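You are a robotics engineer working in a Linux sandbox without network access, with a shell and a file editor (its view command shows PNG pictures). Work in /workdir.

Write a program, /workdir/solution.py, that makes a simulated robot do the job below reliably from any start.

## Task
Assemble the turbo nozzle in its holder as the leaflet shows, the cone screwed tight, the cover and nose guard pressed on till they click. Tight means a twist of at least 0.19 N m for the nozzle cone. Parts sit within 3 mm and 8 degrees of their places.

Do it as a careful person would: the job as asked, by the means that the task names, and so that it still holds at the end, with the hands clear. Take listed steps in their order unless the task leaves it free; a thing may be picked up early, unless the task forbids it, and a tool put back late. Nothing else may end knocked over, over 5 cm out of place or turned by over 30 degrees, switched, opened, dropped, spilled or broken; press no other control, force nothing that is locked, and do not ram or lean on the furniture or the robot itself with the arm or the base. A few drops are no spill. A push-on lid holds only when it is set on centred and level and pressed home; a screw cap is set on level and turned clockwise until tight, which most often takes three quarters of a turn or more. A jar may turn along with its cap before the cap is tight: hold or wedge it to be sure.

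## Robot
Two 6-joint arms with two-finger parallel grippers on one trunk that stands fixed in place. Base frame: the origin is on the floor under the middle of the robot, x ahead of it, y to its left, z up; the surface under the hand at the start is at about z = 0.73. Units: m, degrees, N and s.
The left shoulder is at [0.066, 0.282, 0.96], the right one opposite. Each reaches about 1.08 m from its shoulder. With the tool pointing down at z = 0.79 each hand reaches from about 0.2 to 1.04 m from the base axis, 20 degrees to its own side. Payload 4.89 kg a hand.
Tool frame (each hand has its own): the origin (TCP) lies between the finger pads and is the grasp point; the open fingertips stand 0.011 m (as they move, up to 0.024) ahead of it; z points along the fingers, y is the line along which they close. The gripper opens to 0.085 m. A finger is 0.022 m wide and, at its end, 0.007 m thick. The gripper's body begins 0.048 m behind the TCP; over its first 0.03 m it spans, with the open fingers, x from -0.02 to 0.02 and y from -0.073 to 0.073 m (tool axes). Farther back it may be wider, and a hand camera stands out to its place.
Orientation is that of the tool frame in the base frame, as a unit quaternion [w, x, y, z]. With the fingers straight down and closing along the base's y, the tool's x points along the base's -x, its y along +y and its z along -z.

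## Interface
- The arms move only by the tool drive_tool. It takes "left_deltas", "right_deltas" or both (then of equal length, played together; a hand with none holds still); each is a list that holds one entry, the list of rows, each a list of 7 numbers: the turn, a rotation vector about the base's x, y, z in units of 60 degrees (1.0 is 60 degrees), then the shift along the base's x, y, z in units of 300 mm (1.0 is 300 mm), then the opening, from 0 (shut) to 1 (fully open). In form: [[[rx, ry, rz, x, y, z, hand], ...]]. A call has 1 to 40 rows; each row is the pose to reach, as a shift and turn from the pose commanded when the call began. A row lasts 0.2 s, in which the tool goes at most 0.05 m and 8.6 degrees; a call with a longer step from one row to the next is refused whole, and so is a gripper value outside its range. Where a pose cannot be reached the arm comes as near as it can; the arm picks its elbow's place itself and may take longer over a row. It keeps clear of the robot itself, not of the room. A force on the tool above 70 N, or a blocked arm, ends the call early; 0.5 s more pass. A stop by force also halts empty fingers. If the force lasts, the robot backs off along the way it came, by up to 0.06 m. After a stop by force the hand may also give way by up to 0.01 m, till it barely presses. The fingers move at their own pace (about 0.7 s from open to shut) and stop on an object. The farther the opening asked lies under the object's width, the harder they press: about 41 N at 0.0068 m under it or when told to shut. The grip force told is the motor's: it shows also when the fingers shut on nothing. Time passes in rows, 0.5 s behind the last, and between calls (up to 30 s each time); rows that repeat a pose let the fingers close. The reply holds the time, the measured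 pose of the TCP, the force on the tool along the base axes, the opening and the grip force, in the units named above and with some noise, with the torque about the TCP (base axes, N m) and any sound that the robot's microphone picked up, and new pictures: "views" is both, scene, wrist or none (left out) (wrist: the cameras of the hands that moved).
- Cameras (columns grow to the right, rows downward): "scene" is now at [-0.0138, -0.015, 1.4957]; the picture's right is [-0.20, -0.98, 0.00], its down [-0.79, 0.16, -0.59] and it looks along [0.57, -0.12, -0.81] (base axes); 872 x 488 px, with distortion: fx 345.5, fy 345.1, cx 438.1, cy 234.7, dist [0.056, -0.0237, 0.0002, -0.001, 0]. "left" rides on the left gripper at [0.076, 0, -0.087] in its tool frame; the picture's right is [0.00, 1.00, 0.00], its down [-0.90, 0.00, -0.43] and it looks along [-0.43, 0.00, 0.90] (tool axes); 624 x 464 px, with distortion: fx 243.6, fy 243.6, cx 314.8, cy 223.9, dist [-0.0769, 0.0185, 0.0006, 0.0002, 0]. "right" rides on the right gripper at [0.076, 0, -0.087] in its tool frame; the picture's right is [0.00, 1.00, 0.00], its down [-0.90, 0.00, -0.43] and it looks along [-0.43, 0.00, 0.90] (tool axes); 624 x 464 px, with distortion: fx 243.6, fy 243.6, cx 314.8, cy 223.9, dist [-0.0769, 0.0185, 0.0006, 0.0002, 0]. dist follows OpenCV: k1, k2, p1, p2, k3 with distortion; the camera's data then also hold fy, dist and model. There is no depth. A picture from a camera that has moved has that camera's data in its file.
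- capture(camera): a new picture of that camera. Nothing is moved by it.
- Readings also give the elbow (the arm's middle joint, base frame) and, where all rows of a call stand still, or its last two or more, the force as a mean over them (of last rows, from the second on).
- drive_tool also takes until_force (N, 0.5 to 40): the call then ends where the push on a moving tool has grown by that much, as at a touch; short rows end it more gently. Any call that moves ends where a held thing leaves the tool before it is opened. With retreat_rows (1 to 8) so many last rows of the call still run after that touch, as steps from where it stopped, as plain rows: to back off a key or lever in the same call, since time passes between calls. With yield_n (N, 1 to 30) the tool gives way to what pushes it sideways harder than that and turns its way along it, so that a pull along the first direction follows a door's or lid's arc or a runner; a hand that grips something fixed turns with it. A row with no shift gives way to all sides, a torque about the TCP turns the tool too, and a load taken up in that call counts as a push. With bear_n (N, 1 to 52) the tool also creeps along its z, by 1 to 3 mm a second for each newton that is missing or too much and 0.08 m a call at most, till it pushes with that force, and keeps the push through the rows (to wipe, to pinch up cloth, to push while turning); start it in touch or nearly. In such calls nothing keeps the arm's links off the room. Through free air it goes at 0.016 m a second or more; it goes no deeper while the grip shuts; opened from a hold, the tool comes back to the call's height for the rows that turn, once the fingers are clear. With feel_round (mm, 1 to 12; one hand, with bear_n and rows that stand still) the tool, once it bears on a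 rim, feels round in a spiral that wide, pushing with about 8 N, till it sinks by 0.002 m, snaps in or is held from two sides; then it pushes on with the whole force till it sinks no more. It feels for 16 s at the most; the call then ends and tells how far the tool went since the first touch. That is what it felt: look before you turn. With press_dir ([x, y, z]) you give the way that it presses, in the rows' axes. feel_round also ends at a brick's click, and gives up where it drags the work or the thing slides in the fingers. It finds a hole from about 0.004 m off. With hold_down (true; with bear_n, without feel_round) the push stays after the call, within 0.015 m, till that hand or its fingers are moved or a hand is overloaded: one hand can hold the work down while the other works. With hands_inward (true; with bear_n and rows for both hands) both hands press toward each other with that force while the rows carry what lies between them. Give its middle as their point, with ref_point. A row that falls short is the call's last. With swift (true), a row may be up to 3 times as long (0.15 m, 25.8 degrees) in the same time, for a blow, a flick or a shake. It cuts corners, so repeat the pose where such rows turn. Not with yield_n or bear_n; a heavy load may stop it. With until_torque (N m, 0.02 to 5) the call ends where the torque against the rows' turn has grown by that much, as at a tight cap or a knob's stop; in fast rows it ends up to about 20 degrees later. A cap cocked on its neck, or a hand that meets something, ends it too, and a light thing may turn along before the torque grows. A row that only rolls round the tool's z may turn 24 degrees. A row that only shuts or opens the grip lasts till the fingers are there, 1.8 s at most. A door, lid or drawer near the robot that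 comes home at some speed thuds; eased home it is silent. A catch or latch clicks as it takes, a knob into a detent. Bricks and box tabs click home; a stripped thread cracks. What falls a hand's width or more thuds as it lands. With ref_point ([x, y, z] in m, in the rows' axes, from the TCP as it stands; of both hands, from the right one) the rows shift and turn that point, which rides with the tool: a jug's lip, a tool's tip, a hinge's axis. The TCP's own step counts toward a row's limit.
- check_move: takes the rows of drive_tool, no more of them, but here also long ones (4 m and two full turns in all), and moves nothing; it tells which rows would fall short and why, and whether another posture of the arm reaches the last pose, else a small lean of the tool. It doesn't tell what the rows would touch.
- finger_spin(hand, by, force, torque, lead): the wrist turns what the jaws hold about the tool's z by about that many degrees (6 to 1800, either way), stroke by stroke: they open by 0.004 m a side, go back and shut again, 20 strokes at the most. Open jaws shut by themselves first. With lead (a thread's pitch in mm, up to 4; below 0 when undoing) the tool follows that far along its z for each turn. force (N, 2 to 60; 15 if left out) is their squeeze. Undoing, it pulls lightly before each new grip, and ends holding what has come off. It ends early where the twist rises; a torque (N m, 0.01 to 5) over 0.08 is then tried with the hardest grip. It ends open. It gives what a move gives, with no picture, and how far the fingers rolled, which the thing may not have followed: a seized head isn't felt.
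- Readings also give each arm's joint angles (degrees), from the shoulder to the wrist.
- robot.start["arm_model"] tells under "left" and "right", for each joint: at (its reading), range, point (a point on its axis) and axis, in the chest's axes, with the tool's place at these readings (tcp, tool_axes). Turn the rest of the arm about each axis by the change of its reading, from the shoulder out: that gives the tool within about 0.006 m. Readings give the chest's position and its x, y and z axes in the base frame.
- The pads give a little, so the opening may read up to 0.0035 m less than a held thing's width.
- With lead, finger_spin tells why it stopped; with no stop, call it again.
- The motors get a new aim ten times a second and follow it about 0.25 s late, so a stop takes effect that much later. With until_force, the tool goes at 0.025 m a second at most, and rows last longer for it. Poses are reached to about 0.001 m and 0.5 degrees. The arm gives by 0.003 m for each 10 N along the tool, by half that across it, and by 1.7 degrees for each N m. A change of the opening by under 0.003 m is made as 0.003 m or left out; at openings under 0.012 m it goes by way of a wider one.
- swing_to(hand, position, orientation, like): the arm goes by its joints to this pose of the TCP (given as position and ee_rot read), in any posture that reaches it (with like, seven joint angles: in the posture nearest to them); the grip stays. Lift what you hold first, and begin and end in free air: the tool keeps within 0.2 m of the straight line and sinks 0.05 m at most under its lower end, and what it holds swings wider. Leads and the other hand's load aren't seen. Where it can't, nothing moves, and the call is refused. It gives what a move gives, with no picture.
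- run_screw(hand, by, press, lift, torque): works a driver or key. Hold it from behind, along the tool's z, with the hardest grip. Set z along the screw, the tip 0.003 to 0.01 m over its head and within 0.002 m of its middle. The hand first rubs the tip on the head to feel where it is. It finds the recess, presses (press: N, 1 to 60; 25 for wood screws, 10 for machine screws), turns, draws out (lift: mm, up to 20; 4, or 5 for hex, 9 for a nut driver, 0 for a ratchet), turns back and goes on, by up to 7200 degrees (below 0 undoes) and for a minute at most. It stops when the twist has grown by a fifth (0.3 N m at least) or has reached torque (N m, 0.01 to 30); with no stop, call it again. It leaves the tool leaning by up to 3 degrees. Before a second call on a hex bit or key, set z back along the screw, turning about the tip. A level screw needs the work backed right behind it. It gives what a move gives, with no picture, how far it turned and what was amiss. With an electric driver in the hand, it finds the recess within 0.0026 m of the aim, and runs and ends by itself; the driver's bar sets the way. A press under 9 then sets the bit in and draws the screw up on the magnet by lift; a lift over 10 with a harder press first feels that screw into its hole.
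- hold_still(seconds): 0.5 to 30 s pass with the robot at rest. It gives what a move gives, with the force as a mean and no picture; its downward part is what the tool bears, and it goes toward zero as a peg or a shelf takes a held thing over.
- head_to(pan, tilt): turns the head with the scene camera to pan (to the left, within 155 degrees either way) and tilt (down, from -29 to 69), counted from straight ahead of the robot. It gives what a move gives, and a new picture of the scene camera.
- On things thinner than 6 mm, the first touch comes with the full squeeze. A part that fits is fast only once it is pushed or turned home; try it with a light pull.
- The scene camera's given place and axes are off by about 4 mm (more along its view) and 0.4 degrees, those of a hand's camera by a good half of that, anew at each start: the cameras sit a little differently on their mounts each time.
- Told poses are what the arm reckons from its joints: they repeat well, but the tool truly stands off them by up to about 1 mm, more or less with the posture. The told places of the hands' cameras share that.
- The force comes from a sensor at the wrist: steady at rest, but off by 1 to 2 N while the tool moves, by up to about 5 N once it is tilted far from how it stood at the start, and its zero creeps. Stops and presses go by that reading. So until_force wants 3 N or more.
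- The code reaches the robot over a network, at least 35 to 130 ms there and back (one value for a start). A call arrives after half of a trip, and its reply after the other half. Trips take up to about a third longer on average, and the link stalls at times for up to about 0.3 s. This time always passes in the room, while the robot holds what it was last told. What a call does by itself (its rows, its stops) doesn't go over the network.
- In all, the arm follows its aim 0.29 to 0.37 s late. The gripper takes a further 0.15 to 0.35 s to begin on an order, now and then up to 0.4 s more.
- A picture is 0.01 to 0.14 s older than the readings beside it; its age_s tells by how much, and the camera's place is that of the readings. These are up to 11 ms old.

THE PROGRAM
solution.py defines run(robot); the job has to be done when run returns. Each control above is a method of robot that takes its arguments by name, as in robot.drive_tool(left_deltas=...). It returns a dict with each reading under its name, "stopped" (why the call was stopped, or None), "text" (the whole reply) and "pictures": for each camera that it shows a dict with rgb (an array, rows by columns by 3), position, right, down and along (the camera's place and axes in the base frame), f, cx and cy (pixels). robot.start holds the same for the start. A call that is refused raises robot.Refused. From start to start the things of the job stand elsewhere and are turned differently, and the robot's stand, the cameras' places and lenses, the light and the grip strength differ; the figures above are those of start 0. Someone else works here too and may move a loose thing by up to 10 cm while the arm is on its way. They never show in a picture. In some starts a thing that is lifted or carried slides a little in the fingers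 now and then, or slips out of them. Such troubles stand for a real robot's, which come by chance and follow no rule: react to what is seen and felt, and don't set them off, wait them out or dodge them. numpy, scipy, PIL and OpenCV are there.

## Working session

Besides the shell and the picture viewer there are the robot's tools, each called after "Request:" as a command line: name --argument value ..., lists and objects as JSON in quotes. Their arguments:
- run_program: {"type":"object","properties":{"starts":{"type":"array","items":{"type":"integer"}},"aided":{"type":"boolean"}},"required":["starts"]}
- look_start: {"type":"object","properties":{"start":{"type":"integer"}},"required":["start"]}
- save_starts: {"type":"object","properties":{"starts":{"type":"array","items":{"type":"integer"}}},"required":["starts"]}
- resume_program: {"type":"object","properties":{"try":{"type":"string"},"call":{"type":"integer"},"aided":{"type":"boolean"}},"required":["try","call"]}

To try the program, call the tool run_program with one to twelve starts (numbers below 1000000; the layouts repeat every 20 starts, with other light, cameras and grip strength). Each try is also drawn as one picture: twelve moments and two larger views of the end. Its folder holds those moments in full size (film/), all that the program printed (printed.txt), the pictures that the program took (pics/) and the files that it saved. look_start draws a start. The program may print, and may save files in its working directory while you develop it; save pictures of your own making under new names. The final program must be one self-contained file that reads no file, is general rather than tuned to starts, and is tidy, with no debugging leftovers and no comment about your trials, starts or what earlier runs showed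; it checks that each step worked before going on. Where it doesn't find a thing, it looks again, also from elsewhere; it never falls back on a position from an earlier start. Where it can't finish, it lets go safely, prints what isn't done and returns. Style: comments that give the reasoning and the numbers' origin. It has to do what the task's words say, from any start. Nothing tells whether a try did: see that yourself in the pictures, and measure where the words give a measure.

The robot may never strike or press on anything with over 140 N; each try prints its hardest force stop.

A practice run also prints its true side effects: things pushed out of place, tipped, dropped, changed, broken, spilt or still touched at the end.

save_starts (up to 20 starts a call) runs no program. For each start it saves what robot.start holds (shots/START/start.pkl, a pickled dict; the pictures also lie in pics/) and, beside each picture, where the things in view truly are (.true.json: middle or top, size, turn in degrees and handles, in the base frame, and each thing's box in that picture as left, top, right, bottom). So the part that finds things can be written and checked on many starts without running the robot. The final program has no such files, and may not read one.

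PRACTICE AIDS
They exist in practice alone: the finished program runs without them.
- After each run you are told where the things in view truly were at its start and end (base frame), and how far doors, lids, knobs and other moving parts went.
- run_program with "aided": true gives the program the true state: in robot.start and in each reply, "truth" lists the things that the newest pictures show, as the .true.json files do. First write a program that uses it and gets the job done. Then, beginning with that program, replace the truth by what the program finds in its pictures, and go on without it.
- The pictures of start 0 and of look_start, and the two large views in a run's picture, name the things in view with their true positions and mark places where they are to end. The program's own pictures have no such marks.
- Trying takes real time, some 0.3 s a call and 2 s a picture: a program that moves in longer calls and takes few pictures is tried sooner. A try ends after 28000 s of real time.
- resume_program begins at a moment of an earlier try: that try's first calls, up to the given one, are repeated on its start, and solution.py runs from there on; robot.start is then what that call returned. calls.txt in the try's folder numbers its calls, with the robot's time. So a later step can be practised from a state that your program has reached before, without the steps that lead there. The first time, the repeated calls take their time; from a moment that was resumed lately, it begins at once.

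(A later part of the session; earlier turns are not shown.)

```bash
cd /workdir && cat src/f_job.py
```

```text
# ---------------------------------------------------------------- the job

PITCHES = -45, 62  # beyond these, the camera or the housing opposite it comes too near the bench
SLANTS = 0, -20, 20, -40, -45, -34, 57, 62, 51, 45  # pitches to take a part at for turning it, the handiest first
GAPE = 0.012  # how much wider than a part the fingers come down: six times the error of a close look
# How far above its seat a part rests till it is fastened: four turns of a 1.5 mm thread, or the bead of a snap.
TRAVEL = {"drop": 0.0, "screw": 6 * MM, "snap": 1.2 * MM}
SEATED = 2.5 * MM  # the task allows 3 mm, and the nearest rim on which a part could stand is 4 mm up
# Overviews as (back, left, height, yaw) from the nozzle. The first round sees the whole place from two sides;
# the others look from elsewhere and lower, behind the nozzle and out to the bench's edges.
OVERVIEWS = [[(0.04, 0, 0.27, 0), (-0.15, 0, 0.27, 0), (-0.04, 0.12, 0.27, 90), (-0.04, -0.12, 0.27, -90)],
             [(0.05, 0.13, 0.19, 40), (0.05, -0.13, 0.19, -40), (-0.12, -0.15, 0.19, -110), (-0.12, 0.15, 0.19, 110),
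              (-0.22, 0, 0.19, 0)],
             [(0, 0.28, 0.25, 0), (-0.22, 0.2, 0.25, 0), (-0.22, -0.15, 0.25, 0), (0.04, 0, 0.17, 130),
              (0.04, 0, 0.17, -130)]]


def from_above(part, pose, yaw):
    """The stance in which the fingers hold an upright part for fitting it."""
    return Stance(pose.at(part.height - part.bite), yaw).backed(fingertip(part.width))


def righting(held):
    """The pitch of the hand at which a held part is upright."""
    return np.degrees(np.arctan2(held.axis[0], -held.axis[2]))


def pad_offset(part, held, before, after):
    """The shift of the TCP from a part's waist, in tool axes, for turning it between two pitches of the hand.
    The pads are 22 mm wide, so beside a small part a corner of them meets the bench. They must clear it when they
    take the part and have half of its widest stretch between them; then they let it go from as low as they can."""
    tips = np.stack(np.meshgrid(np.arange(-15, 15, 0.5), [0], np.arange(-12, 12, 0.5)), -1).reshape(-1, 3) * MM
    widest = part.section[part.section[:, 0] == part.radius, 1]
    line = held.at(np.linspace(widest.min(), widest.max(), 30))
    share = ((abs(line[:, 0] - tips[:, :1]) < PAD) & (line[:, 2] < tips[:, 2:])).mean(1)
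    corner = []
    for pitch in (before, after):
        stance = Stance(np.zeros(3), 0, pitch)
        corner.append(tips @ stance.axes[2] - PAD * abs(stance.axes[2, 0]) - part.lowest(stance.carries(held)) - MM)
    cost = (corner[0] < 0) + np.maximum(0.5 - share, 0) + np.maximum(-corner[1], 0)
    cost += 0.05 * np.linalg.norm(tips - [0, 0, PAD], axis=1)
    return tips[cost.argmin()] - [0, 0, fingertip(2 * part.radius)]


class Job:
    def __init__(self, robot):
        self.robot = robot
        self.hands = [Hand(robot, side) for side in ("left", "right")]
        self.hand = None  # the one at work; the other is parked
        self.bench = None
        self.leads = {}  # part: poses in which it may be, the likeliest first
        self.tops = {}  # part with ends that look alike: the way its top pointed when it was put down

    # ------------------------------------------------------------ getting ready

    def park(self, hand):
        """Beside the work and above the leaflet, where the arm hides nothing from the head."""
        goal = Stance([0.38, -0.55 * hand.inward, BENCH + 0.32], 0)
        if hand is self.hand and self.bench:
            self.bench.travel(hand, goal)
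        else:
            hand.move(hand.aim.at_height(goal.point[2]), settle=0)
            hand.move(goal, settle=0)

    def use(self, hand):
        if self.hand not in (None, hand):
            self.park(self.hand)
        self.hand = hand

    def use_nearest(self, spot):
        """Changes hands only where the one at work would have to stretch."""
        self.use(min(self.hands, key=lambda hand: max(apart(hand.shoulder, spot), 0.8) + 0.01 * (hand is not self.hand)))

    def find_holder(self):
        """The head finds brass on a dark plate; a hand then makes sure of it, from above the leaflet's top."""
        for hand in self.hands:
            self.park(hand)
        for pan in (0, 35, -35):
            picture = self.robot.head_to(pan=pan, tilt=48)["pictures"]["scene"]
            scene = View(picture, picture["position"], camera_axes(picture))
            leads = []
            for merit, pose in search(BODY, [scene], BENCH + BODY.home, lambda spots: apart(spots, 0) < 0.9):
                plate = scene.project(pose.foot - 0.018 * UP + 0.03 * circle(24))
                leads.append((merit * scene.read(scene.colours["black"], plate[None]).mean(), pose))
            note('holder leads', [(round(m, 2), p.foot) for m, p in sorted(leads, key=lambda lead: -lead[0])[:3]])  # DBG
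            for _, pose in best_first(leads)[:3]:
                self.use_nearest(pose.foot)
                stance = Stance(pose.foot - 0.08 * unit(pose.foot - self.hand.shoulder), 0).at_height(BENCH + 0.31)
                if self.hand.wrist(stance) is None:
                    continue
                self.hand.move(stance, 0.06, look=True)
                likeness, near = match(BODY, [self.hand.view()], pose.foot, 0.025)
                note('holder', likeness, near.foot)  # DBG
                if likeness > BODY.sure:
                    self.bench = Bench(scene, pose.foot - BODY.home * UP)
                    self.bench.nozzle = near.foot - BODY.home * UP
                    return
        raise Mishap("the holder with the inlet body was not found")

    def calibrate(self, hand):
        """Looks at the body from several sides, which tells both where it is and how the camera sits on the hand.
        Tells whether that worked."""
        self.use(hand)
        bench, stances = self.bench, []
        body = Pose(bench.nozzle + BODY.home * UP)
        # Two views have it off the picture's middle, which shows the camera's roll; all have it clear of the fingers.
        for yaw, pitch, x, y in ((0, 0, 0, 0), (-90, 0, 0, 0), (-90, 28, 0, 0), (-50, 0, 0.035, 0.05),
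                                 (50, 0, 0.035, -0.05), (90, 28, 0, 0), (90, 0, 0, 0), (30, -20, 0, 0)):
            stance = Stance(body.at(BODY.height), bench.yaw / 2 + yaw, pitch)
            stances.append(stance.shifted(-stance.axes @ [x, y, 0.042]))
        views = self.look_from(stances, 0.06)
        if len(views) < 4:
            return False
        body, error = refine(BODY, body, views, [8, 8, 0.7, 0, 0, 0], mount=True)
        likeness = [view.nudged(error).likeness(BODY, body)[0] for view in views]
        note('calibrated', hand.side, len(views), np.array(likeness), (body.foot - BODY.home * UP) * 1e3, error[:3] * 1e3, np.degrees(error[3:]))  # DBG
        if min(likeness) < BODY.sure:
            return False
        hand.mount_error = error
        hand.nozzle = bench.nozzle = body.foot - BODY.home * UP
        return True

    def get_ready(self):
        self.find_holder()
        # The nearer hand comes last, as it then goes on with the work.
        farthest_first = sorted(self.hands, key=lambda hand: -apart(hand.shoulder, self.bench.nozzle))
        self.hands = [hand for hand in farthest_first if self.calibrate(hand) or self.calibrate(hand)]
        if not self.hands:
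            raise Mishap("the inlet body could not be measured")
        self.use_nearest(self.bench.nozzle)

    # ------------------------------------------------------------ finding parts

    def look_from(self, stances, opening):
        """The views from the stances, or from as little above them as is clear; those out of reach are left out."""
        views = []
        for stance in stances:
            perch = self.bench.perch(self.hand, stance, opening)
            if perch:
                self.bench.travel(self.hand, perch, opening, look=True)
                views.append(self.hand.view())
        return views

    def look_at(self, part, pose):
        """Two close views, from sides well apart, of a part that may have this pose; fewer if it is out of reach."""
        self.use_nearest(pose.foot)
        bench, hand, middle, opening = self.bench, self.hand, part.middle(pose), 2 * part.radius + 0.02
        crown = np.r_[middle[:2], part.cloud(pose)[:, 2].max()]
        taller = bench.clutter(but=part, floor=crown[2])

        def screened(stance):
            sight = np.linspace(crown, stance.point + stance.axes @ MOUNT_PLACE, 40)
            return max(0.0, 0.8 * part.radius - taller.query(sight)[0].min())

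        ahead, outward = bench.yaw / 2, bearing(middle - hand.shoulder)
        side = 1 if hand.aim.yaw > ahead else -1
        ways = [(ahead + side * yaw, 0) for yaw in (90, 0, -90, 30, -30, 135, -135)]
        ways += [(outward + side * yaw, -25) for yaw in (45, -45)]  # pointing outward adds some 0.09 m to the reach
        perches = [bench.perch(hand, Stance(middle, *way).backed(crown[2] - middle[2] + 0.04), opening) for way in ways]
        perches = sorted(filter(None, perches), key=screened)
        others = [perch for perch in perches if abs(perch.yaw - perches[0].yaw) > 55]
        return self.look_from(perches[:1] + others[:1], opening)

    def survey(self, overviews):
        """Looks over the bench and notes where each loose part may be."""
        bench, hand = self.bench, self.hand
        stances = [Stance(bench.spot(back, left) + height * UP, bench.yaw + yaw) for back, left, height, yaw in overviews]
        views = self.look_from(map(hand.in_reach, stances), 0.06)
        for view in views:
            view.blank(bench.stack())
        # The gaudy ones first: once known, they can't be taken for the grey ones, nor the cone's gleam for the seat.
        order = ["red", "yellow", "blue", "green", "black", "steel", "white"]
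        for part in sorted(PARTS[len(bench.fitted):], key=lambda part: order.index(part.paint[0][0])):
            found = search(part, views, hand.nozzle[2], bench.plausible)
            self.leads[part] = [pose for merit, pose in found if merit > max(0.4 * part.sure, 0.5 * found[0][0])][:3]
            note('survey', part.name, [(round(m, 2), (part.middle(p)[:2] * 1e3).round(), round(p.tilt)) for m, p in found[:2]], truth(hand, part))  # DBG
            if self.leads[part]:
                bench.loose[part] = self.leads[part][0]
            if found and found[0][0] > part.sure:
                for view in views:
                    view.blank(part.cloud(found[0][1]))

    def look_closely(self, part, guess):
        """The exact pose of a part; None if it is not there."""
        bench, views, top = self.bench, self.look_at(part, guess), self.tops.get(part, UP)
        if len(views) < 2:
            return None
        for view, other in itertools.product(views, bench.loose.keys() - {part}):
            view.blank(other.cloud(bench.loose[other]))
        spot = np.r_[part.middle(guess)[:2], self.hand.nozzle[2]]
        levels = np.array([0, bench.PLATE] if apart(spot, bench.nozzle) < 0.075 else [0])
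        likeness, pose = best_first(locate(part, views, spot + level * UP, 0.015, expected=top) for level in levels)[0]
        note('seen', part.name, round(likeness, 2), part.middle(pose) * 1e3, 'tilt', round(pose.tilt), round(bearing(pose.axis)), 'dz', round((part.lowest(pose) - spot[2]) * 1e3, 1), truth(self.hand, part))  # DBG
        pose = pose.moved(UP * min(spot[2] + levels - part.lowest(pose), key=abs))
        if likeness < 2 * part.sure and bench.clutter(but=part).query(part.cloud(pose))[0].min() < 0.01:
            # It fits none too well and is next to something, so it may lean on that.
            propped = locate(part, views, spot, 0.015, 0.018, top)
            note('propped', round(propped[0], 2), part.middle(propped[1]) * 1e3, 'tilt', round(propped[1].tilt), round(bearing(propped[1].axis)))  # DBG
            if propped[0] > 1.25 * max(likeness, part.sure):
                likeness, pose = propped
        return pose if likeness * bench.trust(part.middle(pose)) > part.sure else None

    def find(self, part):
        for overviews in OVERVIEWS + [None]:
            while self.leads.get(part):
                pose = self.look_closely(part, self.leads[part].pop(0))
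                if pose:
                    self.bench.loose[part] = pose
                    return pose
            if overviews:
                self.survey(overviews)
        # It may have got into the cone or the cover, the two that are big enough.
        hollow = [other for other in self.bench.loose if other.height > 0.05 and other is not part]
        raise Mishap("it is nowhere to be seen", hollow)

    # ------------------------------------------------------------ handling

    def roomiest(self, options, clutter, load=None, least=-1.5 * MM):
        """Of (stance, width between the fingers, ...) in the order of preference, the first with room enough to come
        down, else the roomiest. None if all have under the least room; the spheres stand 1.5 mm off the real hand."""
        best = least, None
        for option in options:
            stance, width = option[:2]
            room = min(self.bench.room(self.hand, stance.shifted(rise * UP), width + GAPE, clutter, load, landing=True)
                       for rise in (0, 0.02, 0.05))
            if room >= self.bench.MARGIN:
                return option
            best = max(best, (room, option), key=lambda each: each[0])
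        return best[1]

    def roomiest_grip(self, part, pose, options, **limit):
        return self.roomiest(options, self.bench.clutter(but=part, floor=part.lowest(pose) + 1.5 * MM), **limit)

    def grip_to_fit(self, part, pose):
        """The grip from above in which an upright part goes onto the nozzle: (stance, width), or None."""
        yaws = self.bench.yaw / 2 + np.array(sorted(range(-90, 91, 15), key=abs))
        return self.roomiest_grip(part, pose, [(from_above(part, pose, yaw), part.width) for yaw in yaws])

    def grip_to_turn(self, part, pose, tilt):
        """A grip across a part's axis from which the wrist can bring it to a tilt: (stance, width, the pitch that
        does it), or None."""
        yaws = bearing(pose.axis) + np.arange(-360, 361, 180) if 4 < pose.tilt < 176 else np.arange(-180, 181, 30)
        options = []
        for pitch, yaw, lean in itertools.product(SLANTS, sorted(yaws, key=abs), {tilt, -tilt}):
            stance = Stance(pose.at(part.waist), yaw, pitch)
            held = stance.holds(pose)
            after = wrap(righting(held) + lean)
            if PITCHES[0] - 1 < after < PITCHES[1] + 1:
                options.append((stance.shifted(stance.axes @ pad_offset(part, held, pitch, after)), 2 * part.radius, after))
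        return self.roomiest_grip(part, pose, options)

    def grip_to_shift(self, part, pose):
        """Any grip in reach that keeps off what the part lies against: (stance, width, pitch), or None."""
        tips, along = part.middle(pose), bearing(pose.axis)
< truncated lines 256-287 >
...and.shut_on(part, pose, width)

    def release(self):
        hand = self.hand
        self.bench.loose[hand.part] = hand.load()
        if hand.part.ends == "alike":
            self.tops[hand.part] = hand.load().axis
        hand.let_go(hand.width + GAPE)

    def placing(self, spot, yaw, pitch):
        """The stance in which the held part rests on a spot."""
        stance, part = Stance(np.zeros(3), yaw, pitch), self.hand.part
        pose = stance.carries(self.hand.held)
        return stance.shifted(spot - np.r_[part.middle(pose)[:2], part.lowest(pose)])

    def free_spots(self, part):
        """Spots in front of the holder, away from the bench's edges and from the other parts, the best first."""
        spots = np.array([self.bench.spot(back, left) for back in (-0.11, -0.15, -0.19)
                          for left in (0, 0.05, -0.05, 0.1, -0.1)])
        spots[:, 2] = self.hand.nozzle[2]
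        gaps = self.bench.clutter(but=part).query(spots + 0.01 * UP)[0]
        return spots[np.argsort(-np.minimum(gaps, 0.06), kind="stable")][:8]

    def set_down(self, pitch, wanted=lambda pose: True):
        """Puts the held part on a free spot, with the hand at this pitch, in a pose that is wanted if there is one."""
        bench, hand, part = self.bench, self.hand, self.hand.part
        yaws = sorted(np.arange(-150, 151, 30), key=lambda yaw: abs(yaw - hand.aim.yaw))
        options = [(self.placing(spot, yaw, pitch), hand.width) for spot in self.free_spots(part) for yaw in yaws]
        around = bench.clutter(but=part), part.cloud(hand.held)
        option = (self.roomiest((each for each in options if wanted(each[0].carries(hand.held))), *around)
                  or self.roomiest(options, *around))
        if option is None:
            raise Mishap("there is no room to put it down")
        stance = option[0]
        bench.travel(hand, stance.shifted(SLIDE * UP))
        hand.feel(stance.shifted(-6 * MM * UP), 3)
        note('touch', stance.point * 1e3, round(stance.yaw), round(pitch), (hand.point[2] - stance.point[2]) * 1e3, hand.force)  # DBG
        self.release()
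        self.leads[part] = [bench.loose[part]]

    def stand_up(self, part, pose):
        """One step toward standing free: from upside down to lying, or from lying to standing. Where the slanted
        hand has no room for that, the part is first moved to where it has."""
        tilt = part.rests[1] if pose.tilt > 107 else 0  # the wrist turns it by 107 degrees at the most
        grip = self.grip_to_turn(part, pose, tilt)
        note('turning', grip and (round(grip[0].yaw), grip[0].pitch, round(grip[2])))  # DBG
        if grip:
            self.take(part, pose, grip)
            self.set_down(grip[2])
        else:
            grip = self.grip_to_shift(part, pose)
            self.take(part, pose, grip)
            self.set_down(grip[2], lambda after: self.grip_to_turn(part, after, tilt))

    def pick_up(self, part):
        """Ends with the part upright in the fingers."""
        for _ in range(6):
            pose = self.find(part)
            grip = pose.tilt < 4 and self.grip_to_fit(part, pose)
            if grip:
                return self.take(part, pose, grip)
            self.stand_up(part, pose)
        raise Mishap("it would not stand up")

    # ------------------------------------------------------------ fitting

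    def gap(self):
        """How far the held part is above its seat."""
        hand = self.hand
        return hand.load().foot[2] - hand.nozzle[2] - hand.part.home

    def allow_for_sliding(self):
        """Looks how far the held part has slid down between the pads since it was taken.
        Where the shade between the fingers hides that, it is left to the touch."""
        hand, part = self.hand, self.hand.part
        poses = [hand.load().moved(-slide * UP) for slide in np.arange(0, min(part.bite, SLIDE), 0.5 * MM)]
        view = hand.view()
        likeness = [view.likeness(part, pose)[0] for pose in poses]
        note('slid', part.name, 0.5 * np.argmax(likeness), round(max(likeness), 2), round(likeness[0], 2), hand.opening, truth(hand, part))  # DBG
        if max(likeness) > part.sure:
            hand.held = hand.stance().holds(poses[np.argmax(likeness)])

    def lower_onto_nozzle(self, yaw):
        """Lowers the held part till it bears. Where it stands on a rim instead of going down, it is lifted off and
        tried a little to each side."""
        hand, part = self.hand, self.hand.part
        self.bench.travel(hand, self.placing(hand.nozzle + (part.entry + SLIDE) * UP, yaw, righting(hand.held)), look=True)
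        self.allow_for_sliding()
        for aside in np.vstack([np.zeros(3), 0.9 * MM * circle(4), 1.8 * MM * circle(8)]):
            goal = self.placing(hand.nozzle + aside + (part.home - 3 * MM) * UP, yaw, righting(hand.held))
            hand.move(goal.at_height(hand.aim.point[2]))
            hand.feel(goal, 4)
            note('bears', round(self.gap() * 1e3, 1), aside * 1e3, (hand.point - goal.point)[:2] * 1e3, hand.force)  # DBG
            if self.gap() < TRAVEL[part.fixing] + SEATED:
                return
            hand.move(hand.aim.shifted(3 * MM * UP))
        raise Mishap("it does not go down onto its place")

    def wound_back(self):
        """The yaw from which the wrist has room for a clockwise stroke of 240 degrees over the nozzle."""
        return bearing(self.hand.nozzle - self.hand.shoulder) + 120

    def screw_tight(self):
        """Turns the held cone clockwise in strokes of the wrist, pressing lightly, till the twist is there."""
        hand, part = self.hand, self.hand.part
        # It rests on the start of the thread; if it seems to be higher, it has slid down in the fingers.
        hand.held = hand.stance().holds(hand.load().moved(-UP * max(0.0, self.gap() - TRAVEL["screw"])))
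        for _ in range(12):  # six strokes take it down its thread
            start = Stance(np.r_[hand.nozzle[:2], hand.point[2]], self.wound_back())
            # It runs with 0.05 N m. The last turn is slower, as a stop takes effect late.
            stopped = hand.move(start.turned(-240), degrees=8 if self.gap() > 1.6 * MM else 4, bear_n=4, until_torque=0.2)
            note('stroke', round(self.gap() * 1e3, 1), round(hand.aim.yaw), hand.force, hand.torque, hand.opening)  # DBG
            # After a stop the hand springs back, and the body has some play in its holder; so the twist that counts is
            # read at rest. 0.28 N m is well over the 0.19 asked, and the thread bears 0.45.
            for _ in range(15 * stopped):
                hand.move(hand.aim.turned(-2))
                note('  more', round(hand.aim.yaw), hand.torque)  # DBG
                if hand.torque[2] > 0.28:
                    if self.gap() > SEATED:
                        raise Mishap("it jams before it is down")
                    return
            cone = Pose(np.r_[hand.nozzle[:2], hand.load().foot[2]])
            hand.move(hand.aim.shifted(1.2 * MM * UP), settle=0)  # the arm gives that much under the 4 N
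            self.release()
            hand.aim = hand.stance()
            hand.move(from_above(part, cone, start.yaw), settle=1)
            hand.shut_on(part, cone, part.width)
        raise Mishap("it does not come tight")

    def press_home(self):
        """Lets go of the held part and presses on its top till it clicks. That takes up to 23 N, under which it
        might slide in the grip."""
        hand, part = self.hand, self.hand.part
        pose = Pose(hand.nozzle + (part.home + TRAVEL["snap"]) * UP)
        opening = part.width - 0.013  # the fingertips are 7 mm thick, so they then just cover its rim
        top = Stance(pose.at(part.height), hand.aim.yaw).backed(fingertip(opening))
        self.release()
        hand.move(top.shifted(8 * MM * UP), settle=0)
        hand.move(opening=opening, settle=0)
        hand.feel(top.shifted(-4 * MM * UP), 4)
        note('  top', round((hand.point[2] - top.point[2]) * 1e3, 1), hand.opening, hand.force, hand.heard())  # DBG
        for _ in range(15):  # each step adds some 3 N
            if hand.clicked or hand.force[2] > 35:
                break
            hand.move(hand.aim.shifted(-1.5 * MM * UP), settle=1)
            note('  press', round((hand.point[2] - top.point[2]) * 1e3, 1), hand.force, hand.heard())  # DBG
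        clicked = hand.clicked
        hand.move(top.shifted(8 * MM * UP))
        if not clicked:
            self.try_pull(part, pose)

    def try_pull(self, part, pose):
        """A part that did not click may have been home already; then it holds against a light pull."""
        hand = self.hand
        self.take(part, pose, (from_above(part, pose, hand.aim.yaw), part.width))
        hand.move()
        rest = hand.force[2]
        hand.move(hand.aim.shifted(2.5 * MM * UP))
        note('  pull', round(self.gap() * 1e3, 1), rest, hand.force, hand.heard())  # DBG
        if hand.force[2] > rest - 3:
            if part.ends == "alike":
                hand.held = part.reversed(hand.held)  # upside down it goes on as far, but never clicks
            self.set_down(0)
            raise Mishap("it does not click")
        self.release()

    def sits(self, part, views):
        """The pose in which the views show a part upright on the nozzle, at its seat or a little above; else None."""
        if not views:
            raise Mishap("the hand can't get to see the nozzle")
        pose = Pose(self.hand.nozzle + part.home * UP)
        for view in views:
            view.floor = self.hand.nozzle[2] + (BODY.home + BODY.height) * (part.fixing == "drop")
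        pose = max((pose.moved(rise * MM * UP) for rise in range(-2, 10)), key=lambda each: likeness_in(views, part, each))
        pose = refine(part, pose, views, [0.5, 0.5, 1, 0, 0, 0])[0]
        likeness = likeness_in(views, part, pose)
        note('sits', part.name, round(likeness, 2), (pose.foot - self.hand.nozzle - part.home * UP) * 1e3, truth(self.hand, part))  # DBG
        return pose if likeness > part.sure and self.is_down(part, pose) else None

    def is_down(self, part, pose):
        return pose.foot[2] - self.hand.nozzle[2] - part.home < TRAVEL[part.fixing] + SEATED

    def fasten(self, part):
        """Finishes with the held part, which rests in its place."""
        if part.fixing == "screw":
            try:
                self.screw_tight()
            finally:
                if self.hand.part:
                    self.release()  # even after a mishap: half screwed on, it must not be pulled at
        elif part.fixing == "snap":
            self.press_home()
        else:
            self.release()
            if not self.sits(part, self.look_at(part, self.bench.loose[part])):
                raise Mishap("it does not sit in its place")
        self.bench.add(part)

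    def fit(self, part):
        self.pick_up(part)
        self.lower_onto_nozzle(self.wound_back() if part.fixing == "screw" else self.hand.aim.yaw)
        self.fasten(part)

    # ------------------------------------------------------------ when things go wrong

    def free_hand(self):
        """Puts down what the hand still holds, and raises it over anything that may have fallen."""
        hand = self.hand
        hand.read(self.robot.hold_still(seconds=2))
        hand.aim = hand.stance()
        if hand.part and hand.squeeze > 10:
            try:
                self.set_down(np.clip(righting(hand.held), *PITCHES))
            except Mishap:
                if hand.squeeze > 10:
                    hand.feel(hand.aim.at_height(BENCH), 4)
        hand.let_go(max(hand.opening, hand.width + GAPE))
        hand.move(hand.in_reach(hand.aim.at_height(max(hand.aim.point[2], BENCH + 0.2))))

    def review(self):
        """Looks at the nozzle and deals with what it finds: the part in work may have come to rest on it,
        or have knocked others off."""
        bench, part = self.bench, PARTS[len(self.bench.fitted)]
        self.leads = {}
        bench.loose[part] = Pose(bench.nozzle + part.entry * UP)  # the highest that it can be
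        views = self.look_at(part, bench.loose[part])
        del bench.loose[part]
        while True:
            pose = self.sits(part, views)
            if pose and part.fixing == "drop":
                return bench.add(part)
            if pose:
                bench.loose[part] = pose
                self.take(part, pose, (from_above(part, pose, self.hand.aim.yaw), part.width))
                return self.fasten(part)
            likeness, pose = locate(part, views, self.hand.nozzle + part.home * UP, 0.012, part.entry - part.home + 0.004)
            note('askew', part.name, round(likeness, 2), part.middle(pose) * 1e3, round(pose.tilt), round(bearing(pose.axis)), truth(self.hand, part))  # DBG
            if likeness > part.sure + 0.07:  # with so many poses to choose from, something always fits a little
                bench.loose[part] = pose
                self.stand_up(part, pose)
                raise Mishap("it lay askew on the nozzle")
            if not bench.fitted or bench.fitted[-1].fixing != "drop" or self.sits(bench.fitted[-1], views):
                return None
            part = bench.fitted.pop()

    def recover(self, in_the_way):
        self.free_hand()
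        self.review()
        for part in in_the_way:
            self.pick_up(part)
            self.set_down(0)

    def assemble(self):
        bench, troubles, in_the_way = self.bench, collections.Counter(), None
        while len(bench.fitted) < len(PARTS):
            part = PARTS[len(bench.fitted)]
            try:
                if in_the_way is None:
                    self.fit(part)
                else:
                    self.recover(in_the_way)
                in_the_way = None
            except (Mishap, self.robot.Refused) as mishap:
                trouble = f"{part.name}: {mishap}"
                note('MISHAP', trouble, [p.name for p in getattr(mishap, "in_the_way", [])])  # DBG
                troubles[trouble] += 1
                if troubles[trouble] > 5 or sum(troubles.values()) > 25:
                    raise Mishap(trouble) from mishap
                print(f"{trouble}; trying again.")
                # Other parts are moved only where a plain second try has not helped.
                in_the_way = getattr(mishap, "in_the_way", []) if troubles[trouble] > 1 else []

    def withdraw(self):
        if self.hand:
            self.free_hand()
            self.park(self.hand)


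def run(robot):
    job = Job(robot)
    for steps in ([job.get_ready, job.assemble], [job.withdraw]):
        try:
            for step in steps:
                step()
        except (Mishap, robot.Refused) as mishap:
            print(f"Stopped: {mishap}.")
    missing = [part.name for part in PARTS[len(job.bench.fitted) if job.bench else 0:]]
    print("Not fitted: " + ", ".join(missing) + "." if missing else "The nozzle is assembled.")
```

```bash
cd /workdir && sed -n 250,292p src/f_job.py; cat src/b_parts.py; cat src/d_hand.py
```

```text
                options.append((stance.shifted(stance.axes @ pad_offset(part, held, pitch, after)), 2 * part.radius, after))
        return self.roomiest_grip(part, pose, options)

    def grip_to_shift(self, part, pose):
        """Any grip in reach that keeps off what the part lies against: (stance, width, pitch), or None."""
        tips, along = part.middle(pose), bearing(pose.axis)
        tips[2] = max(part.lowest(pose) + 1.5 * MM, tips[2] - PAD)
        # As deep as there is room for, while 3 mm of the axis are between the pads.
        # A step is as much as a pad's corner sinks when the hand is pitched.
        rises = np.arange(0, max(4 * MM, pose.at([0, part.height])[:, 2].max() - tips[2] - 3 * MM), 3.5 * MM)

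        def grips(yaws, width):
            return [(Stance(tips + aside * heading(yaw) + rise * UP, yaw, pitch).backed(fingertip(width)), width, pitch)
                    for pitch in (0, -20, 20) for rise in rises[bool(pitch):5]
                    for aside in (0, 5 * MM, -5 * MM) for yaw in wrap(along + np.array(yaws))]

        across = grips(range(-180, 180, 180 if 4 < pose.tilt < 176 else 15), 2 * part.radius)
        # Taken by its ends it may spring out, so that is only for where it lies hard against something.
        endwise = grips([-90, 90], part.height) if 75 < pose.tilt < 105 else []
        return self.roomiest_grip(part, pose, across, least=2 * MM) or self.roomiest_grip(part, pose, across + endwise)

    def take(self, part, pose, grip):
        """Lowers the open fingers round a part and shuts them."""
        neighbours = self.bench.neighbours(part, pose)
        if grip is None:
            raise Mishap("the fingers have no room beside it", neighbours)
        (stance, width), hand = grip[:2], self.hand
        above = self.bench.perch(hand, stance, width + GAPE)
        if above is None:
            raise Mishap("the hand can't get over it")
        self.bench.travel(hand, above, width + GAPE)
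        if hand.feel(stance, 6):
            # A finger that ends on the holder's plate is still deep enough.
            if hand.point[2] - stance.point[2] > self.bench.PLATE + 0.5 * MM:
                raise Mishap("the fingers met something on the way down", neighbours)
            stance = stance.at_height(hand.point[2] + 0.5 * MM)
        hand.move(stance)
        hand.shut_on(part, pose, width)

    def release(self):
        hand = self.hand
        self.bench.loose[hand.part] = hand.load()
        if hand.part.ends == "alike":

# ---------------------------------------------------------------- the parts

class Part(Solid):
    """A part of the kit. All in mm, measured with the hand cameras and by touch:
    width: across it where the jaws take it upright; bite: how far under its top the fingertips go then;
    waist: the height on it at which it is taken to be turned over;
    entry, home: the height of its foot over the bench where it first can meet the nozzle, and when seated;
    sure: the likeness from which a close look counts as having seen it, about 0.6 of the least it showed;
    squashed: the width that a soft part gives to in the jaws;
    ends: "same" where either may be up, "alike" where they differ too little for the pictures to show it."""

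    def __init__(self, name, fixing, width, bite, waist, entry, home, sure=0.3, squashed=np.inf, ends=None, **shape):
        super().__init__(**shape)
        self.name, self.fixing, self.sure, self.ends = name, fixing, sure, ends
        self.width, self.bite, self.waist, self.entry, self.home, self.squashed = (
            np.array([width, bite, waist, entry, home, squashed]) * MM)


# Only what stands clear of the holder: the flange, the thread and the recess in it.
BODY = Part("inlet body", None, width=42, bite=0, waist=0, entry=24.8, home=24.8, sure=0.45,
            section=[(0, 0), (16, 0), (21, 4), (16.2, 4), (16.2, 13), (15.5, 14), (13.5, 14), (13.5, 10), (0, 10)],
            paint=[("yellow", 0, 14)])

# In the leaflet's order.
PARTS = [
    Part("gauze filter", "drop", width=14, bite=7, waist=12, entry=38, home=22, ends="same", rests=(0, 90),
         section=[(0, 0), (6.9, 0), (6.9, 3.6), (6.9, 20.4), (6.9, 24), (0, 24)],
         paint=[("blue", 0, 3.6), ("blue", 20.4, 24)]),
    Part("swirl insert", "drop", width=26, bite=11, waist=9, entry=46, home=34, sure=0.4, rests=(0, 90, 180),
         section=[(7.5, 0), (12.85, 0), (12.85, 16), (11.7, 16.5), (11.7, 22), (6.3, 22), (6.3, 16), (0, 16),
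                  (0, 14), (7.5, 14)], paint=[("yellow", 0, 22)]),
    Part("rotor", "drop", width=16, bite=20, waist=17, entry=56, home=51, sure=0.27, rests=(0, 90, 180),
         section=[(0, 0), (6, 0), (6, 8.2), (7.8, 8.2), (7.8, 28.3), (3.55, 28.3), (3.55, 35.8), (0, 35.8)],
         paint=[("green", 8.2, 28.3)]),
    Part("ceramic seat", "drop", width=16, bite=6.5, waist=4, entry=87, home=81, sure=0.25, ends="same",
         rests=(0, 90), section=[(3.7, 0), (7.9, 0), (7.9, 7.8), (3.7, 7.8)], paint=[("white", 0, 7.8)]),
    Part("nozzle cone", "screw", width=42, bite=52, waist=15, entry=89, home=29.5, sure=0.18, rests=(0, 102, 180),
         section=[(16.5, 0), (20.9, 0), (20.9, 27.7), (12.9, 58), (12.9, 66), (2.5, 66), (2.5, 62), (8.5, 62),
                  (16.5, 30)], paint=[("steel", 0, 66)]),
    Part("nozzle cover", "snap", width=18, bite=6, waist=12, entry=96, home=41.3, squashed=18, rests=(0, 102, 180),
         section=[(21.5, 0), (24.6, 0), (24.6, 18.3), (16.6, 49), (16.6, 57), (9.6, 57), (9.6, 64), (5, 64),
                  (5, 56), (13, 56), (21.5, 20)], paint=[("red", 0, 64)]),
    Part("nose guard", "snap", width=30, bite=9, waist=6, entry=106, home=99.1, ends="alike", rests=(0, 90),
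         section=[(10.6, 0), (14.9, 0), (14.9, 11.6), (10.6, 11.6)], paint=[("black", 0, 11.6)]),
]


# ---------------------------------------------------------------- the hands

# The hand camera's place and axes in the tool frame, as the task gives them.
MOUNT_PLACE = np.array([0.0755, 0.0, -0.0875])
MOUNT_AXES = Rotation.from_euler("xyz", [-25.44, 0, 90], degrees=True).as_matrix()
FINGER_ROW = 240  # from this row down, a hand's picture may show its own fingers
FULL_OPEN = 0.085
PAD = 0.011  # half a finger's width
SLIDE = 0.025  # how far a carried part may come to hang lower than it was taken; twice the most that was measured


def fingertip(opening):
    """How far the fingertips stand ahead of the TCP: the linkage draws them back as it opens."""
    return np.interp(opening, [0.025, 0.051, 0.07, FULL_OPEN], [0.024, 0.0209, 0.0165, 0.0108])


class Stance:
    """A pose of the tool. At yaw 0 and pitch 0 the fingers point down and the camera is on the robot's side.
    A positive pitch swings the fingers toward the camera's side, which puts the camera on top."""

    def __init__(self, point, yaw, pitch=0.0):
        self.point, self.yaw, self.pitch = np.array(point, float), yaw, pitch
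        self.axes = turn(UP, yaw) @ turn([0, 1, 0], pitch) @ np.diag([-1.0, 1.0, -1.0])

    def shifted(self, by):
        return Stance(self.point + by, self.yaw, self.pitch)

    def backed(self, by):
        return self.shifted(-by * self.axes[:, 2])

    def at_height(self, z):
        return self.shifted(UP * (z - self.point[2]))

    def turned(self, by):
        return Stance(self.point, self.yaw + by, self.pitch)

    def differs(self, other):
        return np.linalg.norm(other.point - self.point) > MM or abs(other.yaw - self.yaw) + abs(other.pitch - self.pitch) > 1

    def toward(self, other, share):
        return Stance(self.point + share * (other.point - self.point), self.yaw + share * (other.yaw - self.yaw),
                      self.pitch + share * (other.pitch - self.pitch))

    def carries(self, held):
        """The pose in the base frame of what has the given pose in the tool frame."""
        return held.moved(self.point, self.axes)

    def holds(self, pose):
        """The pose in the tool frame of what has the given pose in the base frame."""
        return pose.moved(-self.point, self.axes.T, self.point)


class Hand:
    def __init__(self, robot, side):
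        self.robot, self.side = robot, side
        self.inward = 1 if side == "right" else -1
        self.shoulder = np.add(robot.start["arm_model"][side]["point"][0], robot.start["chest position"])
        self.read(robot.start)
        self.aim = Stance(self.point, wrap(bearing(self.axes[:, 1]) - 90))  # the pose last commanded
        self.asked = min(self.opening, FULL_OPEN)
        self.mount_error = np.zeros(6)
        self.nozzle = None  # where the nozzle's axis meets the bench, as this arm reckons it
        self.part = self.held = None  # the part in the fingers, and its pose in the tool frame
        self.width = 0.0  # how wide that part is between the pads when it is not squeezed

    def read(self, reply):
        self.reply = reply
        self.point, self.force, self.torque, rotation, self.opening, self.squeeze = (
            np.array(reply[f"{self.side}_{name}"])
            for name in ("position", "force", "torque", "ee_rot", "opening", "grasp_force"))
        self.axes = Rotation.from_quat(np.roll(rotation, -1)).as_matrix()
        self.clicked = "snap" in str(reply.get("heard"))

    def stance(self, yaw=None):
        """The measured stance; its yaw is counted on from the commanded one, or the one given."""
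        yaw = self.aim.yaw if yaw is None else yaw
        return Stance(self.point, yaw + wrap(bearing(self.axes[:, 1]) - 90 - yaw),
                      np.degrees(np.arctan2(self.axes[2, 0], -self.axes[2, 2])))

    def heard(self):  # DBG
        return " ".join(line for line in self.reply["text"].splitlines() if "heard" in line)  # DBG

    def view(self):
        """The picture that came with the last move."""
        picture = self.reply["pictures"][self.side]
        axes = camera_axes(picture)
        eye = self.point + axes @ MOUNT_AXES.T @ MOUNT_PLACE
        return View(picture, eye, axes, FINGER_ROW).nudged(self.mount_error)

    def move(self, goal=None, opening=None, step=0.045, degrees=8.0, look=False, settle=2, **stops):
        """Goes straight to a stance, in rows of the given size. Tells whether a touch or a twist ended the move."""
        start, goal = self.aim, goal or self.aim
        if opening is not None:
            self.asked = float(np.clip(opening, 0.0, FULL_OPEN))
        rows = max(np.linalg.norm(goal.point - start.point) / step,
                   np.hypot(goal.yaw - start.yaw, goal.pitch - start.pitch) / degrees)
        # Free moves begin and end softly, which takes half as many rows again; feeling moves keep their pace.
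        shares = np.linspace(0, 1, int(rows * (1 if stops else 1.6)) + 2)[1:]
        shares = shares if stops else 0.5 - 0.5 * np.cos(np.pi * shares)
        path = [start.toward(goal, share) for share in shares] + [goal] * (0 if stops else settle)
        for first in range(0, len(path), 40):
            if self.drive(path[first:first + 40], look and (stops or first + 40 >= len(path)), stops):
                return True
        return False

    def drive(self, path, look, stops):
        start, goal = self.aim, path[-1]
        rows = [[*Rotation.from_matrix(each.axes @ start.axes.T).as_rotvec(degrees=True) / 60,
                 *(each.point - start.point) / 0.3, self.asked / FULL_OPEN] for each in path]
        deltas = {f"{self.side}_deltas": [np.array(rows).tolist()]}
        self.read(self.robot.drive_tool(views="wrist" if look else "none", **deltas, **stops))
        stopped = self.reply["stopped"]
        if "out of reach" in self.reply["text"]:
            stopped, stops = "out of reach", {}
        if stopped or "bear_n" in stops:
            # The robot itself changed the commanded pose; go on from where the tool is.
            self.aim = self.stance((start.yaw + goal.yaw) / 2)
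        elif np.linalg.norm(self.force) < 2.5 and len(path) > 4 and not stops:
            # In free air the tool scatters about the commanded pose, so the readings keep the reckoning of it true.
            self.aim = goal.shifted(0.3 * (self.point - goal.point))
        else:
            self.aim = goal
        parted = "left the tool" in (stopped or "")
        if self.part and (parted or self.squeeze < 5):
            raise Mishap("it slipped out of the fingers")
        if parted:  # the robot says so too where the fingertips only pressed on something
            return self.move(goal, look=look, **stops)
        if stopped and not stops:
            raise Mishap(f"the {self.side} arm was stopped: {stopped}")
        return bool(stopped)

    def feel(self, goal, force):
        """Goes slowly toward a stance. Tells whether something stopped the hand short of it."""
        for _ in range(2):  # the sensor's error may end a move too, but a real touch does so twice
            self.move(goal, step=3 * MM, until_force=force)
            if np.linalg.norm(self.point - goal.point) < 1.7 * MM:
                return False
        return True

    def shut_on(self, part, pose, width):
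        """Shuts the fingers on a part that is so wide between them, and makes sure that they hold it."""
        held, least, self.width = self.stance().holds(pose), min(width, part.squashed), width
        self.move(opening=least - 0.009, settle=0)  # the jaws give their whole force from 0.0068 m under a width
        note('shut', part.name, self.opening, self.squeeze, self.force)  # DBG
        # The pads give by up to 3.5 mm, and a part that sits a little askew between them is wider.
        if self.squeeze < 10 or not least - 0.005 < self.opening < 1.07 * width + 0.003:
            raise Mishap("the fingers did not get hold of it")
        # The jaws centre it between them; across them it stays where it was seen.
        self.part, self.held = part, held.moved(-part.middle(held) * [0, 1, 0])

    def let_go(self, opening):
        self.part = self.held = None
        self.move(opening=opening, settle=0)

    def load(self):
        """The pose of the held part."""
        return self.stance().carries(self.held)

    def wrist(self, stance):
        """The three housings of the wrist, or None if the stance is out of reach. Lengths from arm_model:
        0.242 m from the TCP to the wrist, 0.1 m between its axes, 0.134 m aside, 0.817 m of arm."""
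        last = stance.point - 0.242 * stance.axes[:, 2]
        out = last - self.shoulder
        azimuth = bearing(out) - self.inward * np.degrees(np.arcsin(min(1.0, 0.134 / np.hypot(*out[:2]))))
        aside = heading(azimuth + 90)
        ahead = unit(np.cross(stance.axes[:, 2], aside))
        middle = last - 0.1 * ahead
        first = middle - 0.134 * self.inward * aside
        roll = max(abs(stance.yaw - azimuth), angle(ahead, -stance.axes[:, 0]))  # its joint ends at 175 degrees
        if 0.25 < np.linalg.norm(first - self.shoulder) < 0.805 and roll < 165:
            return np.array([first, middle, last])
        return None

    def in_reach(self, stance):
        """The stance, drawn toward the shoulder as far as it takes to be in reach."""
        way = unit((self.shoulder - stance.point) * [1, 1, 0])
        pulls = (pull for pull in np.arange(0, 0.25, 0.01) if self.wrist(stance.shifted((pull - 0.005) * way)) is not None)
        return stance.shifted(next(pulls, 0) * way)

    def bubbles(self, stance, opening):
        """Spheres (x, y, z, radius) that enclose the hand and the wrist, or None if the stance is out of reach.
        Those under 0.014 m are the fingers. Sizes from the task and from pictures of the hand."""
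        wrist = self.wrist(stance)
        if wrist is None:
            return None
        half, tip = opening / 2 / MM, fingertip(opening) / MM
        side = np.array([(x, half + 3.5, tip - 4, 4.5) for x in (-7, 0, 7)]
                        + [(-6, half + 4, tip - 13, 6), (6, half + 4, tip - 13, 6), (0, half + 7, tip - 26, 12),
                           (0, half + 17, -22, 16), (0, 52, -58, 21), (0, 20, -62, 22), (76, 10, -94, 20)])
        rest = [(-40, 0, -95, 20), (45, 0, -105, 18), (0, 0, -112, 40), (0, 0, -155, 42), (0, 0, -195, 45)]
        local = np.vstack([np.hstack([side, side * [1, -1, 1, 1]]).reshape(-1, 4), rest]) * MM
        hand = np.c_[stance.point + local[:, :3] @ stance.axes.T, local[:, 3]]
        return np.vstack([hand, np.c_[wrist, np.full(3, 0.06)]])
```

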